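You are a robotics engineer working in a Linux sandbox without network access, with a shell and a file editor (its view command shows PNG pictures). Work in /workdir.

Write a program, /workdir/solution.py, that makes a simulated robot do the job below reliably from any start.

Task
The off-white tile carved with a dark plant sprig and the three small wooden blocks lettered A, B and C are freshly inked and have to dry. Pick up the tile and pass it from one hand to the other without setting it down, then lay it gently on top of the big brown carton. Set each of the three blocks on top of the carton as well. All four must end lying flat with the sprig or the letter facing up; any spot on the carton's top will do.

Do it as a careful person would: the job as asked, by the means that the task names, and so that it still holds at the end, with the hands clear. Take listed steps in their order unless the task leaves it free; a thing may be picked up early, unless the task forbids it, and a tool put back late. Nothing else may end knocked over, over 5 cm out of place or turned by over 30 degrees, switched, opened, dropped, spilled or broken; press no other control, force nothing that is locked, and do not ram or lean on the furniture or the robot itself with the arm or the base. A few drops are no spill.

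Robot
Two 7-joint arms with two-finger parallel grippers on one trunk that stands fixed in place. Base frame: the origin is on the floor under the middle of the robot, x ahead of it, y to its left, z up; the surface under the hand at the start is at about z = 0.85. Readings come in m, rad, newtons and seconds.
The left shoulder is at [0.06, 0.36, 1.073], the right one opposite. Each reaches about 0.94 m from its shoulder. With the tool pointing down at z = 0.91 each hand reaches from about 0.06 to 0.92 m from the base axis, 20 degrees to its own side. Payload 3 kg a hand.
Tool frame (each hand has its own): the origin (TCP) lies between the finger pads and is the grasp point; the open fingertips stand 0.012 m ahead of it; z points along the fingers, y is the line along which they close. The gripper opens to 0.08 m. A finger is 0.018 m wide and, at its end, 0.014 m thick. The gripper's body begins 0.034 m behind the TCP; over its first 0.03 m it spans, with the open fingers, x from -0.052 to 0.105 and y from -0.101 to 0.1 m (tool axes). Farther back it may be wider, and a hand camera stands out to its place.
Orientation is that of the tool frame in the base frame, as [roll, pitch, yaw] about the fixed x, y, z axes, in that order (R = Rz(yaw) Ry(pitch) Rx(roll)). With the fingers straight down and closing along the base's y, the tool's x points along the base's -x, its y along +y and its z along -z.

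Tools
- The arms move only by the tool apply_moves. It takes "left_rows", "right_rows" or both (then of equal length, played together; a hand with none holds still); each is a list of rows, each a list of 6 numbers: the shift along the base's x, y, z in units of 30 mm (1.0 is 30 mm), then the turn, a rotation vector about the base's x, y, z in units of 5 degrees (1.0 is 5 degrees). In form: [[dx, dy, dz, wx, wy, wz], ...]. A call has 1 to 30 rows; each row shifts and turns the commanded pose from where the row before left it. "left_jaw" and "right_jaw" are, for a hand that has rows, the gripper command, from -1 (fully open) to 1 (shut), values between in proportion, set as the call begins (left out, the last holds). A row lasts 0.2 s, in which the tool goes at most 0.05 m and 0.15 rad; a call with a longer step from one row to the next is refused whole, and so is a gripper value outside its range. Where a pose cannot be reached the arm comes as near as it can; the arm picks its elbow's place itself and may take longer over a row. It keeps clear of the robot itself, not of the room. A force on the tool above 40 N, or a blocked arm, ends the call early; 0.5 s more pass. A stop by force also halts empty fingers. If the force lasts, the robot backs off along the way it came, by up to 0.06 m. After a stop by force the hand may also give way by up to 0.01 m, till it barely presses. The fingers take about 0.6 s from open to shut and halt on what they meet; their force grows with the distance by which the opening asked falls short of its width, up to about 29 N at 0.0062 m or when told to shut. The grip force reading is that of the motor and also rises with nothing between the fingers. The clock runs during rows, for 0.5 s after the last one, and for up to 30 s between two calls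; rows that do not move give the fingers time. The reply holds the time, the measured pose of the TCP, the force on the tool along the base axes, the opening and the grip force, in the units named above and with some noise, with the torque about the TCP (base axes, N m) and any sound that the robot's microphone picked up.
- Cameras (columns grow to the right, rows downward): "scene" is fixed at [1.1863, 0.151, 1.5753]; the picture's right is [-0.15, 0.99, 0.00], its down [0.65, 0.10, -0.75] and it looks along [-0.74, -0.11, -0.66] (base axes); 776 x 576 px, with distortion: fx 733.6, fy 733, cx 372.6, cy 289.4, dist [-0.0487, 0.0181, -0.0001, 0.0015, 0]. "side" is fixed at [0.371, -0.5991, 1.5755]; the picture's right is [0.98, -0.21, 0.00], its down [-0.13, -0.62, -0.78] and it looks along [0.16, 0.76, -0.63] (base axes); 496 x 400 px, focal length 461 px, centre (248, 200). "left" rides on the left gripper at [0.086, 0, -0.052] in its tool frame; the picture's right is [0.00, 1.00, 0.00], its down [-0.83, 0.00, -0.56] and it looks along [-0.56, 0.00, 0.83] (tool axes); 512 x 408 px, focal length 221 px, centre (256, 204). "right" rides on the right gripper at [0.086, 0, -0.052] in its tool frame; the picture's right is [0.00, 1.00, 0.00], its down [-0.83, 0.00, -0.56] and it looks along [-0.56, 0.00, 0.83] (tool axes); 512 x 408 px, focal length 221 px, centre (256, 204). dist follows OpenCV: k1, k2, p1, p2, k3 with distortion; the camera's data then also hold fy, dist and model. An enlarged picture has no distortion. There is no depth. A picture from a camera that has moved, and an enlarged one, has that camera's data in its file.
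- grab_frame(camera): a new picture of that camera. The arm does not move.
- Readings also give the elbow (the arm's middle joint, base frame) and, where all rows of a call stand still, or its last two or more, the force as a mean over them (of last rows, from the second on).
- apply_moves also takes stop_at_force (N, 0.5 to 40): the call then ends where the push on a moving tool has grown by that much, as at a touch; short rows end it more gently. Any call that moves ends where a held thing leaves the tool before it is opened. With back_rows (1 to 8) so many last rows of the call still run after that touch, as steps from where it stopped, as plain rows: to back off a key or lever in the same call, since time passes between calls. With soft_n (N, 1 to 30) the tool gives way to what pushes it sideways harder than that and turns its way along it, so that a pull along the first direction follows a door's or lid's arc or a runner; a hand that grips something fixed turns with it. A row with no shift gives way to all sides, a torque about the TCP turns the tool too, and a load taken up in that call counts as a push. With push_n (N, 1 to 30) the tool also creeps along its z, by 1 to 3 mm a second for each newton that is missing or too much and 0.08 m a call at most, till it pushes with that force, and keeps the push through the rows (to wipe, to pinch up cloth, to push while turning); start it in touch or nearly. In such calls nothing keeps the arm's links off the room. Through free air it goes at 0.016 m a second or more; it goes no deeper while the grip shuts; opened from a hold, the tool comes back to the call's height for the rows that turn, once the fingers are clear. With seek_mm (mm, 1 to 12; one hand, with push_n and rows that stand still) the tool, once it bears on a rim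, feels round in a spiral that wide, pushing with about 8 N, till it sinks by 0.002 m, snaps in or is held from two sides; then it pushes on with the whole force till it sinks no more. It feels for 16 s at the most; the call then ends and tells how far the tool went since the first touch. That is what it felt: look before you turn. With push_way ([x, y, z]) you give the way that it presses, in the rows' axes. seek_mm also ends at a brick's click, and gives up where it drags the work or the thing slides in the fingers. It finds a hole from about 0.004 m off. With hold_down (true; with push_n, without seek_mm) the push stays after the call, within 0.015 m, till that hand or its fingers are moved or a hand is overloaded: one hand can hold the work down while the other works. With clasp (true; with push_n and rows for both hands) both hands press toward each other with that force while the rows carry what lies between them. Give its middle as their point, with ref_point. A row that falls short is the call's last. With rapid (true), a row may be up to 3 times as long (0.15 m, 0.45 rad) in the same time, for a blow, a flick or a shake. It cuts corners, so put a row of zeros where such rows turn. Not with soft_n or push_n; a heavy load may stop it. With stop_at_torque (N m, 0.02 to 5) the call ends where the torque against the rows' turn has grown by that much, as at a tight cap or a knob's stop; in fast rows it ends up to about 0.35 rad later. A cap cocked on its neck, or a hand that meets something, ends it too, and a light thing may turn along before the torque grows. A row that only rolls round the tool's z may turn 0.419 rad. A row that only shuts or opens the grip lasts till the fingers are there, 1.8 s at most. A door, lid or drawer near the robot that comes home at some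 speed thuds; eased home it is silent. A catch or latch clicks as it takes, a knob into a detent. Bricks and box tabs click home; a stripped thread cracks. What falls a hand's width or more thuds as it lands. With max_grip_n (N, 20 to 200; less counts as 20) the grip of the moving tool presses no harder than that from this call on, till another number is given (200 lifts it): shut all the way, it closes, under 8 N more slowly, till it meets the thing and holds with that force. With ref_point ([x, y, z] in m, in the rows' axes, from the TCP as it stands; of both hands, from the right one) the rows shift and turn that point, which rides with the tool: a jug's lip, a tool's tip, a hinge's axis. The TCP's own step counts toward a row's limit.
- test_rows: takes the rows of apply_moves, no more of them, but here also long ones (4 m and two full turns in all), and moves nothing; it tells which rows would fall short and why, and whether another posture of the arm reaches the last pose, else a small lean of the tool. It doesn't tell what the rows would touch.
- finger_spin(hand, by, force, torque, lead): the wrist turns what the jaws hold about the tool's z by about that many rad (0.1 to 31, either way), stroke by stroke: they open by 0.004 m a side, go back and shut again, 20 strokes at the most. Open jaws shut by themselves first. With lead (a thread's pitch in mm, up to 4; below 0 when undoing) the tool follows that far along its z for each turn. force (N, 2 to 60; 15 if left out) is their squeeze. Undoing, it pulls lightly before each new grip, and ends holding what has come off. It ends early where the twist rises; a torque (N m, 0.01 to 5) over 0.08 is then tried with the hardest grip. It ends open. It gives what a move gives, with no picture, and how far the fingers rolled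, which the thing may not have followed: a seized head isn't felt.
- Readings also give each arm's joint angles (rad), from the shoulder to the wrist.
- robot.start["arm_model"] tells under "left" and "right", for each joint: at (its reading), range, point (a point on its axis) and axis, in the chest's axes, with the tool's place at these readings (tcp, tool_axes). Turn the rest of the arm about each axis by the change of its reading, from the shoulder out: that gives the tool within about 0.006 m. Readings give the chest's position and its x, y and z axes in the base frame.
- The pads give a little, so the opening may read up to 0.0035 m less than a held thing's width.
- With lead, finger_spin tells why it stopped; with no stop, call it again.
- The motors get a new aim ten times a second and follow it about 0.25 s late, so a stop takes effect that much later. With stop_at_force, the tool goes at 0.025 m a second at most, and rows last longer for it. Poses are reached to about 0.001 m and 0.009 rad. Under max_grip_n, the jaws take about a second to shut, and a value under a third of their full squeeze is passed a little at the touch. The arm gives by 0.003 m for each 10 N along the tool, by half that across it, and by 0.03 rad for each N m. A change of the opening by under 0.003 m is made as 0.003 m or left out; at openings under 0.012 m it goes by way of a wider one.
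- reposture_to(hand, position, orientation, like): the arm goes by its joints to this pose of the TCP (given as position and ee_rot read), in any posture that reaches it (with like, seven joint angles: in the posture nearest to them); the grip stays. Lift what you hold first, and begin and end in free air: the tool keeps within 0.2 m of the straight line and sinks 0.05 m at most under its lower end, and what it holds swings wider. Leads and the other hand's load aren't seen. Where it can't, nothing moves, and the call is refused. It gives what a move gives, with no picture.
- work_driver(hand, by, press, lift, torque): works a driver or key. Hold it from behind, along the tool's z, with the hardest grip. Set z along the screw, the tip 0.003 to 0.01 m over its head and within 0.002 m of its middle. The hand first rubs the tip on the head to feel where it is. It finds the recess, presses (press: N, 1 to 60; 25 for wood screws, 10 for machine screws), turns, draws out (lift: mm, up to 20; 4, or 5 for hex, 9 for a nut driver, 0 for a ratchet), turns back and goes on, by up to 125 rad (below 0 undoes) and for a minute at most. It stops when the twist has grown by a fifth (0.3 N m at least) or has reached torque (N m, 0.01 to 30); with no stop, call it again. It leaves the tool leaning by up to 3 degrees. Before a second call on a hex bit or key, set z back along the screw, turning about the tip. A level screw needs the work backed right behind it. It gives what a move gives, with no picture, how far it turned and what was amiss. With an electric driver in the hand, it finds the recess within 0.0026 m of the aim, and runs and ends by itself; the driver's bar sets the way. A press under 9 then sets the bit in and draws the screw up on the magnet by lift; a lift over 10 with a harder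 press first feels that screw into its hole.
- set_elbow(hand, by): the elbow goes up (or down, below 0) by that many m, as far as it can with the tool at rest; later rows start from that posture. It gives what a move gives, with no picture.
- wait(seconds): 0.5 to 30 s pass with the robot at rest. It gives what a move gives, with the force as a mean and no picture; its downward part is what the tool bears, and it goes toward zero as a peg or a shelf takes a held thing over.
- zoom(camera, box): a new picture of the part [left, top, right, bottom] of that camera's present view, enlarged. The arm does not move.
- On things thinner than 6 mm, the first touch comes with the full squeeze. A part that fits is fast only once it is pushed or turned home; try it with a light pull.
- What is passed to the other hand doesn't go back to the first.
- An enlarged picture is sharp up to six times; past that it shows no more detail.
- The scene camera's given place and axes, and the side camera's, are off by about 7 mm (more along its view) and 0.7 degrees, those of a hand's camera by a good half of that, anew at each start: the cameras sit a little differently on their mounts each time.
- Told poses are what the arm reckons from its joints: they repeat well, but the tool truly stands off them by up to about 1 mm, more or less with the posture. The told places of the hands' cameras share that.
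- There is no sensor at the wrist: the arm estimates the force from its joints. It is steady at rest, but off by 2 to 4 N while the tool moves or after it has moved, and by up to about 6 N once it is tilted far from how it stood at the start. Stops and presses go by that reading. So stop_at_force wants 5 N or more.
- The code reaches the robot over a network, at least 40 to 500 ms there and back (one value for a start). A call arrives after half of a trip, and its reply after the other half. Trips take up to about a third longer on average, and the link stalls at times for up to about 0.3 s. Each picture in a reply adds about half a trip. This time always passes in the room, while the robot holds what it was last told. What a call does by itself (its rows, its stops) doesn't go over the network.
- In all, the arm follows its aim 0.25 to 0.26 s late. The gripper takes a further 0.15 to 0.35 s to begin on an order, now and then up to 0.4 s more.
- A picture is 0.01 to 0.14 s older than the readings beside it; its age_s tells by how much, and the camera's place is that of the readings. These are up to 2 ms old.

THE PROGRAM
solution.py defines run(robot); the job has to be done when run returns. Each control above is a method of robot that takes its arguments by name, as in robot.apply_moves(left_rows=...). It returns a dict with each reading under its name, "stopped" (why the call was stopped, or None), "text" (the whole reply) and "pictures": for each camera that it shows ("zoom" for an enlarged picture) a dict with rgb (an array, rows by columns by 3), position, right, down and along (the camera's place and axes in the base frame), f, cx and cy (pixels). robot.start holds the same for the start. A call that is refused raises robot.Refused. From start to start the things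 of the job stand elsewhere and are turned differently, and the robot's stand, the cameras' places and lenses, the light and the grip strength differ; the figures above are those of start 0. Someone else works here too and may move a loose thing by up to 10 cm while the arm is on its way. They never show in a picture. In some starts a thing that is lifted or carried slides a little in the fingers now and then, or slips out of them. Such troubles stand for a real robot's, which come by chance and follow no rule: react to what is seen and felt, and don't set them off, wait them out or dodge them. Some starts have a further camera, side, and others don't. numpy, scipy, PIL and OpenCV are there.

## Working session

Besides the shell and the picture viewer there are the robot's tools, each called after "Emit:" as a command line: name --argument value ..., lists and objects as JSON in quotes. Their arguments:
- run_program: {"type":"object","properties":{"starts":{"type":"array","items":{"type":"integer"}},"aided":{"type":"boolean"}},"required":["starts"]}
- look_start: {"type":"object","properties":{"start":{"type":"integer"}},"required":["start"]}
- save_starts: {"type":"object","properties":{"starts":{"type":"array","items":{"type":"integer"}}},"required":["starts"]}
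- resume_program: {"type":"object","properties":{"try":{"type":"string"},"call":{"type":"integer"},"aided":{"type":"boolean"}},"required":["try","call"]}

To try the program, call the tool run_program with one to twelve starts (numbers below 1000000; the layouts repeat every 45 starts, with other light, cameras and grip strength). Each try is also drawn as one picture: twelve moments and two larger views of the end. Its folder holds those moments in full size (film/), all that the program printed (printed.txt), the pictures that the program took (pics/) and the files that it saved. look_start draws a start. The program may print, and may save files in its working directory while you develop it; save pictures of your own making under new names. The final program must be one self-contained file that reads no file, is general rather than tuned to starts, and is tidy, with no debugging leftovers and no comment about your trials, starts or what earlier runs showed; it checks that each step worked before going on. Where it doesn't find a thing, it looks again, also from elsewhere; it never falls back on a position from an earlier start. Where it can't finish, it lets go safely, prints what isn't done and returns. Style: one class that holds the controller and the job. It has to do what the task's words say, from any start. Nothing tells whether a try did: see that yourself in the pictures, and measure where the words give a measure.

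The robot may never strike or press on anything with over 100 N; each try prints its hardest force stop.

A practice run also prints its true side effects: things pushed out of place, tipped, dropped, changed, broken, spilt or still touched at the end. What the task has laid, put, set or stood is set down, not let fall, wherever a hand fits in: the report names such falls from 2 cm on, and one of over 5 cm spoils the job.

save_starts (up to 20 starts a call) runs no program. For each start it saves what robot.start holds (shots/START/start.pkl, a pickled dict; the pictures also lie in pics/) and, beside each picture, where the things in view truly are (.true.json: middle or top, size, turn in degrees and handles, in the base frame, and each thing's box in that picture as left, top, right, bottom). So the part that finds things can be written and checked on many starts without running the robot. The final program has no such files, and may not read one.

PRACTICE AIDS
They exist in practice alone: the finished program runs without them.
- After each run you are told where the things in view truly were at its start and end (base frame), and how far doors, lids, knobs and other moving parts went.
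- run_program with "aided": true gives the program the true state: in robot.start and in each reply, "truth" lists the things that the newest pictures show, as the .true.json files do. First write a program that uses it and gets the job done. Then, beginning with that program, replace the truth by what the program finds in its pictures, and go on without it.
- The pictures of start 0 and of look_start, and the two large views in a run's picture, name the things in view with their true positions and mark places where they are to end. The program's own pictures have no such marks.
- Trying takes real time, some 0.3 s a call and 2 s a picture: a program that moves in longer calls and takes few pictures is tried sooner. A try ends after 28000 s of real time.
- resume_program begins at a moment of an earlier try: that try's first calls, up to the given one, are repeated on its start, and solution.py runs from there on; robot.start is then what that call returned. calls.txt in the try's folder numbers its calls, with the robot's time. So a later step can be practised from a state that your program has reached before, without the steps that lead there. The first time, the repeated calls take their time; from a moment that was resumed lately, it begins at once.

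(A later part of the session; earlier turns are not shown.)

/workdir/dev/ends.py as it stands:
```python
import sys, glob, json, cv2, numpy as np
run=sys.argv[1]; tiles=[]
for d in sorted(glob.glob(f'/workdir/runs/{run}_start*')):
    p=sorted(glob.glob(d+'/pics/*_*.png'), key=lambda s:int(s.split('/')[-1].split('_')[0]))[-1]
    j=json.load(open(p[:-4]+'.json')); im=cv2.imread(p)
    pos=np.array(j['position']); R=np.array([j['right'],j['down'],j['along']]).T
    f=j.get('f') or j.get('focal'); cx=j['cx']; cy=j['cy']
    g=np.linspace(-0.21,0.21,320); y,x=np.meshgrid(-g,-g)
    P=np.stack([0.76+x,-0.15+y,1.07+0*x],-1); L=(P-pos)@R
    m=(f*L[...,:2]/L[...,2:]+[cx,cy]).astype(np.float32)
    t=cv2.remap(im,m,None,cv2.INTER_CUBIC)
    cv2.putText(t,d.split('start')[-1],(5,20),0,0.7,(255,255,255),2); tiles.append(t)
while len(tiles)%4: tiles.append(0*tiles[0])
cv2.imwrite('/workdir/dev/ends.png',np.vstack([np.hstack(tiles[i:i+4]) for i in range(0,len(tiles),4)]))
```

Emit:
run_program --starts '[335,346,347,348,349,350,351,352,353,354,355,356]'

```text
start 335: the program ran to its end; ended at 278 s after 133 calls; force stops 0; side effects: none; picture: runs/045_start335/film.png
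truly, at the start (base frame, m): lino block middle [0.42, 0.119, 0.856], turned -165.0 degrees; stock carton middle [0.794, -0.156, 0.95], turned -170.0 degrees; type block middle [0.446, 0.246, 0.862], turned 70.0 degrees; type block middle [0.523, 0.059, 0.862], turned 160.0 degrees; type block middle [0.72, 0.282, 0.862], turned 86.0 degrees; etching paper middle [0.66, -0.16, 0.85], its own corners [[0.585, -0.255, 0.85], [0.735, -0.255, 0.85], [0.735, -0.065, 0.85], [0.585, -0.065, 0.85]], 100% lying open; edition book middle [0.45, -0.18, 0.859], turned 0.0 degrees; etching paper middle [0.47, -0.16, 0.85], its own corners [[0.395, -0.255, 0.85], [0.545, -0.255, 0.85], [0.545, -0.065, 0.85], [0.395, -0.065, 0.85]], 100% lying open
truly, at the end (base frame, m): lino block middle [0.752, -0.12, 1.056], turned -141.0 degrees; stock carton middle [0.794, -0.155, 0.95], turned -170.0 degrees; type block middle [0.818, -0.041, 1.062], turned -90.0 degrees; type block middle [0.746, -0.246, 1.062], turned 90.0 degrees; type block middle [0.807, -0.235, 1.062], turned 0.0 degrees
truly, parts that move: paper table etching paper drawer slides from 0 (shut) to 381 (open) mm: 0 at the start, 0 to 0 on the way, 0 at the end; paper table blotters drawer slides from 0 (shut) to 381 (open) mm: 0 at the start, 0 to 0 on the way, 0 at the end; paper table white mounts drawer slides from 0 (shut) to 381 (open) mm: 0 at the start, 0 to 0 on the way, 0 at the end; easel ledge slides from 0 (shut) to 400 (open) mm: -0 at the start, -0 to -0 on the way, -0 at the end
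C has moved
All four lie on the carton.

start 346: the program ran to its end; ended at 296 s after 125 calls; force stops 0; side effects: none; picture: runs/045_start346/film.png
truly, at the start (base frame, m): lino block middle [0.491, 0.03, 0.856], turned 178.0 degrees; stock carton middle [0.817, -0.174, 0.95], turned 78.0 degrees; type block middle [0.579, -0.002, 0.862], turned 19.0 degrees; type block middle [0.511, 0.134, 0.862], turned 45.0 degrees; type block middle [0.408, 0.247, 0.862], turned 133.0 degrees; etching paper middle [0.61, -0.16, 0.85], its own corners [[0.535, -0.255, 0.85], [0.685, -0.255, 0.85], [0.685, -0.065, 0.85], [0.535, -0.065, 0.85]], 100% lying open; edition book middle [0.4, -0.18, 0.859], turned 0.0 degrees; etching paper middle [0.42, -0.16, 0.85], its own corners [[0.345, -0.255, 0.85], [0.495, -0.255, 0.85], [0.495, -0.065, 0.85], [0.345, -0.065, 0.85]], 100% lying open; painting middle [0.62, 0.68, 1.015], turned 180.0 degrees
truly, at the end (base frame, m): lino block middle [0.767, -0.132, 1.056], turned -178.0 degrees; stock carton middle [0.816, -0.175, 0.95], turned 78.0 degrees; type block middle [0.86, -0.228, 1.062], turned 0.0 degrees; type block middle [0.763, -0.24, 1.062], turned 90.0 degrees; type block middle [0.708, -0.227, 1.062], turned -178.0 degrees
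truly, parts that move: paper table etching paper drawer slides from 0 (shut) to 381 (open) mm: 0 at the start, 0 to 0 on the way, 0 at the end; paper table blotters drawer slides from 0 (shut) to 381 (open) mm: 0 at the start, 0 to 0 on the way, 0 at the end; paper table white mounts drawer slides from 0 (shut) to 381 (open) mm: 0 at the start, 0 to 0 on the way, 0 at the end; paper table cream mounts drawer slides from 0 (shut) to 381 (open) mm: 0 at the start, 0 to 0 on the way, 0 at the end
All four lie on the carton.

start 347: the program ran to its end; ended at 231 s after 113 calls; force stops 0; side effects: none; picture: runs/045_start347/film.png
truly, at the start (base frame, m): lino block middle [0.448, 0.026, 0.856], turned -85.0 degrees; stock carton middle [0.789, -0.165, 0.95], turned -87.0 degrees; type block middle [0.407, 0.278, 0.862], turned 29.0 degrees; type block middle [0.622, 0.059, 0.862], turned 42.0 degrees; type block middle [0.448, 0.151, 0.862], turned 119.0 degrees; etching paper middle [0.61, -0.16, 0.85], its own corners [[0.535, -0.255, 0.85], [0.685, -0.255, 0.85], [0.685, -0.065, 0.85], [0.535, -0.065, 0.85]], 100% lying open
truly, at the end (base frame, m): lino block middle [0.713, -0.127, 1.056], turned 1.0 degrees; stock carton middle [0.789, -0.165, 0.95], turned -87.0 degrees; type block middle [0.809, -0.089, 1.062], turned 150.0 degrees; type block middle [0.785, -0.224, 1.062], turned 90.0 degrees; type block middle [0.715, -0.245, 1.062], turned 90.0 degrees
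truly, parts that move: paper table etching paper drawer slides from 0 (shut) to 381 (open) mm: 0 at the start, 0 to 0 on the way, 0 at the end; paper table blotters drawer slides from 0 (shut) to 381 (open) mm: 0 at the start, 0 to 0 on the way, 0 at the end; paper table white mounts drawer slides from 0 (shut) to 381 (open) mm: 0 at the start, 0 to 0 on the way, 0 at the end; paper table cream mounts drawer slides from 0 (shut) to 381 (open) mm: 0 at the start, 0 to 0 on the way, 0 at the end; easel ledge slides from 0 (shut) to 400 (open) mm: -0 at the start, -0 to -0 on the way, -0 at the end
All four lie on the carton.

start 348: the program ran to its end; ended at 228 s after 109 calls; force stops 0; side effects: none; picture: runs/045_start348/film.png
truly, at the start (base frame, m): lino block middle [0.419, -0.005, 0.856], turned -91.0 degrees; stock carton middle [0.818, -0.176, 0.95], turned 158.0 degrees; type block middle [0.589, 0.045, 0.862], turned 107.0 degrees; type block middle [0.5, 0.124, 0.862], turned -172.0 degrees; type block middle [0.678, 0.047, 0.862], turned -107.0 degrees; edition book middle [0.45, -0.18, 0.859], turned 0.0 degrees; etching paper middle [0.66, -0.16, 0.85], its own corners [[0.585, -0.255, 0.85], [0.735, -0.255, 0.85], [0.735, -0.065, 0.85], [0.585, -0.065, 0.85]], 100% lying open; etching paper middle [0.47, -0.16, 0.85], its own corners [[0.395, -0.255, 0.85], [0.545, -0.255, 0.85], [0.545, -0.065, 0.85], [0.395, -0.065, 0.85]], 100% lying open; press felt middle [0.842, 0.132, 0.851], its own corners [[0.716, 0.009, 0.851], [0.955, 0.005, 0.851], [0.962, 0.246, 0.851], [0.723, 0.251, 0.851]], 100% lying open
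truly, at the end (base frame, m): lino block middle [0.8, -0.113, 1.056], turned -37.0 degrees; stock carton middle [0.817, -0.177, 0.95], turned 159.0 degrees; type block middle [0.797, -0.257, 1.062], turned 61.0 degrees; type block middle [0.734, -0.216, 1.062], turned 150.0 degrees; type block middle [0.864, -0.219, 1.062], turned -89.0 degrees
truly, parts that move: paper table etching paper drawer slides from 0 (shut) to 381 (open) mm: 0 at the start, 0 to 0 on the way, 0 at the end; paper table blotters drawer slides from 0 (shut) to 381 (open) mm: 0 at the start, 0 to 0 on the way, 0 at the end; paper table white mounts drawer slides from 0 (shut) to 381 (open) mm: 0 at the start, 0 to 0 on the way, 0 at the end; paper table cream mounts drawer slides from 0 (shut) to 381 (open) mm: 0 at the start, 0 to 0 on the way, 0 at the end
All four lie on the carton.

start 349: the program ran to its end; ended at 231 s after 120 calls; force stops 0; side effects: none; picture: runs/045_start349/film.png
truly, at the start (base frame, m): lino block middle [0.396, 0.07, 0.856], turned -16.0 degrees; stock carton middle [0.797, -0.077, 0.95], turned 87.0 degrees; type block middle [0.447, 0.185, 0.862], turned 119.0 degrees; type block middle [0.58, 0.075, 0.862], turned -140.0 degrees; type block middle [0.513, 0.089, 0.862], turned -9.0 degrees; etching paper middle [0.61, -0.11, 0.85], its own corners [[0.535, -0.205, 0.85], [0.685, -0.205, 0.85], [0.685, -0.015, 0.85], [0.535, -0.015, 0.85]], 100% lying open
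truly, at the end (base frame, m): lino block middle [0.719, -0.035, 1.056], turned -4.0 degrees; stock carton middle [0.797, -0.078, 0.95], turned 88.0 degrees; type block middle [0.68, -0.149, 1.062], turned 0.0 degrees; type block middle [0.819, -0.033, 1.062], turned -180.0 degrees; type block middle [0.769, -0.151, 1.062], turned -90.0 degrees
truly, parts that move: paper table etching paper drawer slides from 0 (shut) to 381 (open) mm: 0 at the start, 0 to 0 on the way, 0 at the end; paper table blotters drawer slides from 0 (shut) to 381 (open) mm: 0 at the start, 0 to 0 on the way, 0 at the end; paper table white mounts drawer slides from 0 (shut) to 381 (open) mm: 0 at the start, 0 to 0 on the way, 0 at the end; paper table cream mounts drawer slides from 0 (shut) to 381 (open) mm: 0 at the start, 0 to 0 on the way, 0 at the end
All four lie on the carton.

start 350: the program ran to its end; ended at 240 s after 111 calls; force stops 0; side effects: none; picture: runs/045_start350/film.png
truly, at the start (base frame, m): lino block middle [0.362, 0.025, 0.856], turned -117.0 degrees; stock carton middle [0.773, -0.172, 0.95], turned 72.0 degrees; type block middle [0.592, 0.252, 0.862], turned 26.0 degrees; type block middle [0.547, 0.113, 0.862], turned -158.0 degrees; type block middle [0.397, 0.244, 0.862], turned -59.0 degrees; press felt middle [0.792, 0.132, 0.851], its own corners [[0.666, 0.009, 0.851], [0.905, 0.005, 0.851], [0.912, 0.246, 0.851], [0.673, 0.251, 0.851]], 100% lying open; etching paper middle [0.61, -0.16, 0.85], its own corners [[0.535, -0.255, 0.85], [0.685, -0.255, 0.85], [0.685, -0.065, 0.85], [0.535, -0.065, 0.85]], 100% lying open
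truly, at the end (base frame, m): lino block middle [0.722, -0.13, 1.056], turned -46.0 degrees; stock carton middle [0.772, -0.173, 0.95], turned 72.0 degrees; type block middle [0.841, -0.163, 1.062], turned 0.0 degrees; type block middle [0.777, -0.223, 1.062], turned 150.0 degrees; type block middle [0.656, -0.217, 1.062], turned -180.0 degrees
truly, parts that move: paper table etching paper drawer slides from 0 (shut) to 381 (open) mm: 0 at the start, 0 to 0 on the way, 0 at the end; paper table blotters drawer slides from 0 (shut) to 381 (open) mm: 0 at the start, 0 to 0 on the way, 0 at the end; paper table white mounts drawer slides from 0 (shut) to 381 (open) mm: 0 at the start, 0 to 0 on the way, 0 at the end; paper table cream mounts drawer slides from 0 (shut) to 381 (open) mm: 0 at the start, 0 to 0 on the way, 0 at the end; easel ledge slides from 0 (shut) to 400 (open) mm: -0 at the start, -0 to -0 on the way, -0 at the end
All four lie on the carton.

start 351: the program ran to its end; ended at 331 s after 148 calls; force stops 0; side effects: none; picture: runs/045_start351/film.png
truly, at the start (base frame, m): lino block middle [0.348, 0.229, 0.856], turned 179.0 degrees; stock carton middle [0.793, -0.172, 0.95], turned 95.0 degrees; type block middle [0.501, 0.095, 0.862], turned -141.0 degrees; type block middle [0.566, 0.001, 0.862], turned -60.0 degrees; type block middle [0.575, 0.286, 0.862], turned -86.0 degrees; etching paper middle [0.61, -0.16, 0.85], its own corners [[0.535, -0.255, 0.85], [0.685, -0.255, 0.85], [0.685, -0.065, 0.85], [0.535, -0.065, 0.85]], 100% lying open; etching paper middle [0.42, -0.16, 0.85], its own corners [[0.345, -0.255, 0.85], [0.495, -0.255, 0.85], [0.495, -0.065, 0.85], [0.345, -0.065, 0.85]],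 100% lying open; edition book middle [0.4, -0.18, 0.859], turned 0.0 degrees; painting middle [0.62, 0.68, 1.015], turned 180.0 degrees
truly, at the end (base frame, m): lino block middle [0.709, -0.14, 1.056], turned -175.0 degrees; stock carton middle [0.793, -0.172, 0.95], turned 95.0 degrees; type block middle [0.717, -0.254, 1.062], turned -90.0 degrees; type block middle [0.803, -0.215, 1.062], turned -30.0 degrees; type block middle [0.807, -0.097, 1.062], turned 60.0 degrees
truly, parts that move: paper table etching paper drawer slides from 0 (shut) to 381 (open) mm: 0 at the start, 0 to 0 on the way, 0 at the end; paper table blotters drawer slides from 0 (shut) to 381 (open) mm: 0 at the start, 0 to 0 on the way, 0 at the end; easel ledge slides from 0 (shut) to 400 (open) mm: -0 at the start, -0 to -0 on the way, -0 at the end; paper table white mounts drawer slides from 0 (shut) to 381 (open) mm: 0 at the start, 0 to 0 on the way, 0 at the end
Trouble: C slipped out of the left hand
All four lie on the carton.

start 352: the program ran to its end; ended at 324 s after 149 calls; force stops 0; side effects: none; picture: runs/045_start352/film.png
truly, at the start (base frame, m): lino block middle [0.367, 0.173, 0.856], turned 138.0 degrees; stock carton middle [0.71, -0.13, 0.95], turned 4.0 degrees; type block middle [0.558, 0.329, 0.862], turned -89.0 degrees; type block middle [0.569, 0.072, 0.862], turned 35.0 degrees; type block middle [0.429, 0.292, 0.862], turned 33.0 degrees; edition book middle [0.4, -0.13, 0.859], turned 0.0 degrees; etching paper middle [0.42, -0.11, 0.85], its own corners [[0.345, -0.205, 0.85], [0.495, -0.205, 0.85], [0.495, -0.015, 0.85], [0.345, -0.015, 0.85]], 100% lying open; etching paper middle [0.61, -0.11, 0.85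], its own corners [[0.535, -0.205, 0.85], [0.685, -0.205, 0.85], [0.685, -0.015, 0.85], [0.535, -0.015, 0.85]], 100% lying open
truly, at the end (base frame, m): lino block middle [0.649, -0.073, 1.056], turned -177.0 degrees; stock carton middle [0.71, -0.13, 0.95], turned 4.0 degrees; type block middle [0.655, -0.187, 1.062], turned 30.0 degrees; type block middle [0.741, -0.107, 1.062], turned 60.0 degrees; type block middle [0.732, -0.034, 1.062], turned -150.0 degrees
truly, parts that move: paper table etching paper drawer slides from 0 (shut) to 381 (open) mm: 0 at the start, 0 to 0 on the way, 0 at the end; paper table blotters drawer slides from 0 (shut) to 381 (open) mm: 0 at the start, 0 to 0 on the way, 0 at the end; paper table white mounts drawer slides from 0 (shut) to 381 (open) mm: 0 at the start, 0 to 0 on the way, 0 at the end; easel ledge slides from 0 (shut) to 400 (open) mm: -0 at the start, -0 to -0 on the way, -0 at the end; paper table cream mounts drawer slides from 0 (shut) to 381 (open) mm: 0 at the start, 0 to 0 on the way, 0 at the end
Trouble: C slipped out of the left hand
Trouble: B slipped out of the left hand
All four lie on the carton.

start 353: the program ran to its end; ended at 260 s after 123 calls; force stops 0; side effects: none; picture: runs/045_start353/film.png
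truly, at the start (base frame, m): lino block middle [0.385, 0.188, 0.856], turned 168.0 degrees; stock carton middle [0.807, -0.079, 0.95], turned 91.0 degrees; type block middle [0.607, 0.04, 0.862], turned 169.0 degrees; type block middle [0.649, 0.172, 0.862], turned 84.0 degrees; type block middle [0.519, 0.126, 0.862], turned -160.0 degrees; edition book middle [0.45, -0.13, 0.859], turned 0.0 degrees; etching paper middle [0.47, -0.11, 0.85], its own corners [[0.395, -0.205, 0.85], [0.545, -0.205, 0.85], [0.545, -0.015, 0.85], [0.395, -0.015, 0.85]], 100% lying open; etching paper middle [0.66, -0.11, 0.85], its own corners [[0.585, -0.205, 0.85], [0.735, -0.205, 0.85], [0.735, -0.015, 0.85], [0.585, -0.015, 0.85]], 100% lying open
truly, at the end (base frame, m): lino block middle [0.729, -0.039, 1.056], turned -179.0 degrees; stock carton middle [0.807, -0.08, 0.95], turned 91.0 degrees; type block middle [0.812, -0.125, 1.062], turned 150.0 degrees; type block middle [0.827, -0.018, 1.062], turned -90.0 degrees; type block middle [0.71, -0.143, 1.062], turned 30.0 degrees
truly, parts that move: paper table etching paper drawer slides from 0 (shut) to 381 (open) mm: 0 at the start, 0 to 0 on the way, 0 at the end; paper table blotters drawer slides from 0 (shut) to 381 (open) mm: 0 at the start, 0 to 0 on the way, 0 at the end; paper table white mounts drawer slides from 0 (shut) to 381 (open) mm: 0 at the start, 0 to 0 on the way, 0 at the end
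All four lie on the carton.

start 354: the program ran to its end; ended at 232 s after 114 calls; force stops 0; side effects: none; picture: runs/045_start354/film.png
truly, at the start (base frame, m): lino block middle [0.362, 0.112, 0.856], turned 111.0 degrees; stock carton middle [0.783, -0.177, 0.95], turned -5.0 degrees; type block middle [0.476, 0.166, 0.862], turned -166.0 degrees; type block middle [0.622, 0.263, 0.862], turned -79.0 degrees; type block middle [0.49, 0.267, 0.862], turned -28.0 degrees; etching paper middle [0.61, -0.16, 0.85], its own corners [[0.535, -0.255, 0.85], [0.685, -0.255, 0.85], [0.685, -0.065, 0.85], [0.535, -0.065, 0.85]], 100% lying open; etching paper middle [0.42, -0.16, 0.85], its own corners [[0.345, -0.255, 0.85], [0.495, -0.255, 0.85], [0.495, -0.065, 0.85], [0.345, -0.065, 0.85]], 100% lying open; edition book middle [0.4, -0.18, 0.859], turned 0.0 degrees; painting middle [0.62, 0.68, 1.015], turned 180.0 degrees
truly, at the end (base frame, m): lino block middle [0.727, -0.109, 1.056], turned 174.0 degrees; stock carton middle [0.782, -0.177, 0.95], turned -5.0 degrees; type block middle [0.715, -0.238, 1.062], turned -180.0 degrees; type block middle [0.806, -0.233, 1.062], turned -120.0 degrees; type block middle [0.819, -0.086, 1.062], turned 151.0 degrees
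truly, parts that move: paper table etching paper drawer slides from 0 (shut) to 381 (open) mm: 0 at the start, 0 to 0 on the way, 0 at the end; paper table blotters drawer slides from 0 (shut) to 381 (open) mm: 0 at the start, 0 to 0 on the way, 0 at the end; easel ledge slides from 0 (shut) to 400 (open) mm: -0 at the start, -0 to -0 on the way, -0 at the end
All four lie on the carton.

start 355: the program ran to its end; ended at 289 s after 136 calls; force stops 0; side effects: none; picture: runs/045_start355/film.png
truly, at the start (base frame, m): lino block middle [0.371, 0.226, 0.856], turned -94.0 degrees; stock carton middle [0.82, -0.15, 0.95], turned 90.0 degrees; type block middle [0.503, 0.043, 0.862], turned 45.0 degrees; type block middle [0.627, 0.01, 0.862], turned -36.0 degrees; type block middle [0.478, 0.194, 0.862], turned -142.0 degrees; etching paper middle [0.61, -0.16, 0.85], its own corners [[0.535, -0.255, 0.85], [0.685, -0.255, 0.85], [0.685, -0.065, 0.85], [0.535, -0.065, 0.85]], 100% lying open; edition book middle [0.4, -0.18, 0.859], turned 0.0 degrees; etching paper middle [0.42, -0.16, 0.85], its own corners [[0.345, -0.255, 0.85], [0.495, -0.255, 0.85], [0.495, -0.065, 0.85], [0.345, -0.065, 0.85]], 100% lying open
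truly, at the end (base frame, m): lino block middle [0.739, -0.108, 1.056], turned -1.0 degrees; stock carton middle [0.819, -0.15, 0.95], turned 90.0 degrees; type block middle [0.75, -0.212, 1.062], turned 91.0 degrees; type block middle [0.84, -0.141, 1.062], turned 0.0 degrees; type block middle [0.812, -0.233, 1.062], turned -178.0 degrees
truly, parts that move: paper table etching paper drawer slides from 0 (shut) to 381 (open) mm: 0 at the start, 0 to 0 on the way, 0 at the end; paper table blotters drawer slides from 0 (shut) to 381 (open) mm: 0 at the start, 0 to 0 on the way, 0 at the end; easel ledge slides from 0 (shut) to 400 (open) mm: -0 at the start, -0 to -0 on the way, -0 at the end; paper table white mounts drawer slides from 0 (shut) to 381 (open) mm: 0 at the start, 0 to 0 on the way, 0 at the end; paper table cream mounts drawer slides from 0 (shut) to 381 (open) mm: 0 at the start, 0 to 0 on the way, 0 at the end
Trouble: C slipped out of the right hand
All four lie on the carton.

start 356: the program ran to its end; ended at 300 s after 129 calls; force stops 0; side effects: none; picture: runs/045_start356/film.png
truly, at the start (base frame, m): lino block middle [0.38, 0.179, 0.856], turned -116.0 degrees; stock carton middle [0.714, -0.179, 0.95], turned -13.0 degrees; type block middle [0.585, 0.204, 0.862], turned 48.0 degrees; type block middle [0.567, 0.045, 0.862], turned -126.0 degrees; type block middle [0.495, 0.017, 0.862], turned 172.0 degrees; etching paper middle [0.61, -0.16, 0.85], its own corners [[0.535, -0.255, 0.85], [0.685, -0.255, 0.85], [0.685, -0.065, 0.85], [0.535, -0.065, 0.85]], 100% lying open; edition book middle [0.4, -0.18, 0.859], turned 0.0 degrees; painting middle [0.62, 0.68, 1.015], turned 180.0 degrees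; etching paper middle [0.42, -0.16, 0.85], its own corners [[0.345, -0.255, 0.85], [0.495, -0.255, 0.85], [0.495, -0.065, 0.85], [0.345, -0.065, 0.85]], 100% lying open
truly, at the end (base frame, m): lino block middle [0.668, -0.105, 1.057], turned -14.0 degrees; stock carton middle [0.714, -0.18, 0.95], turned -13.0 degrees; type block middle [0.77, -0.127, 1.062], turned -119.0 degrees; type block middle [0.742, -0.255, 1.062], turned -150.0 degrees; type block middle [0.654, -0.235, 1.062], turned 120.0 degrees
truly, parts that move: paper table etching paper drawer slides from 0 (shut) to 381 (open) mm: 0 at the start, 0 to 0 on the way, 0 at the end; paper table blotters drawer slides from 0 (shut) to 381 (open) mm: 0 at the start, 0 to 0 on the way, 0 at the end; paper table white mounts drawer slides from 0 (shut) to 381 (open) mm: 0 at the start, 0 to 0 on the way, 0 at the end
Trouble: the right hand was stopped: stopped in row 6 (right hand): the force on the tool changed by as much as was asked; the commanded pose now lies on the row's line, as far along as the tool got
All four lie on the carton.
```

```bash
cd /workdir/dev && sed -i 's/np.linspace(-0.21,0.21,320)/np.linspace(-0.235,0.235,320)/; s/0.76+x,-0.15+y/0.75+x,-0.2+y/' ends.py && python ends.py 045; ls ../runs/045_start356 ../runs/045_start356/film; ls ../runs/045_start356/pics | grep png | tr '\n' ' '
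```

```text
../runs/045_start356:
calls.txt
film
film.png
pics
printed.txt
solution.py

../runs/045_start356/film:
00_0s.png
01_18s.png
02_42s.png
03_60s.png
04_77s.png
05_101s.png
06_119s.png
07_147s.png
08_175s.png
09_215s.png
10_257s.png
11_300s.png
000_left.png 000_right.png 000_scene.png 000_side.png 005_right.png 007_right.png 010_left.png 012_left.png 015_left.png 018_left.png 022_right.png 026_right.png 030_right.png 034_right.png 037_left.png 046_left.png 058_right.png 061_right.png 070_right.png 074_left.png 078_left.png 081_left.png 085_right.png 093_right.png 096_right.png 098_left.png 100_left.png 102_left.png 106_right.png 113_right.png 118_right.png 122_left.png 130_left.png 136_left.png 145_right.png 152_right.png 158_right.png 160_right.png 
```

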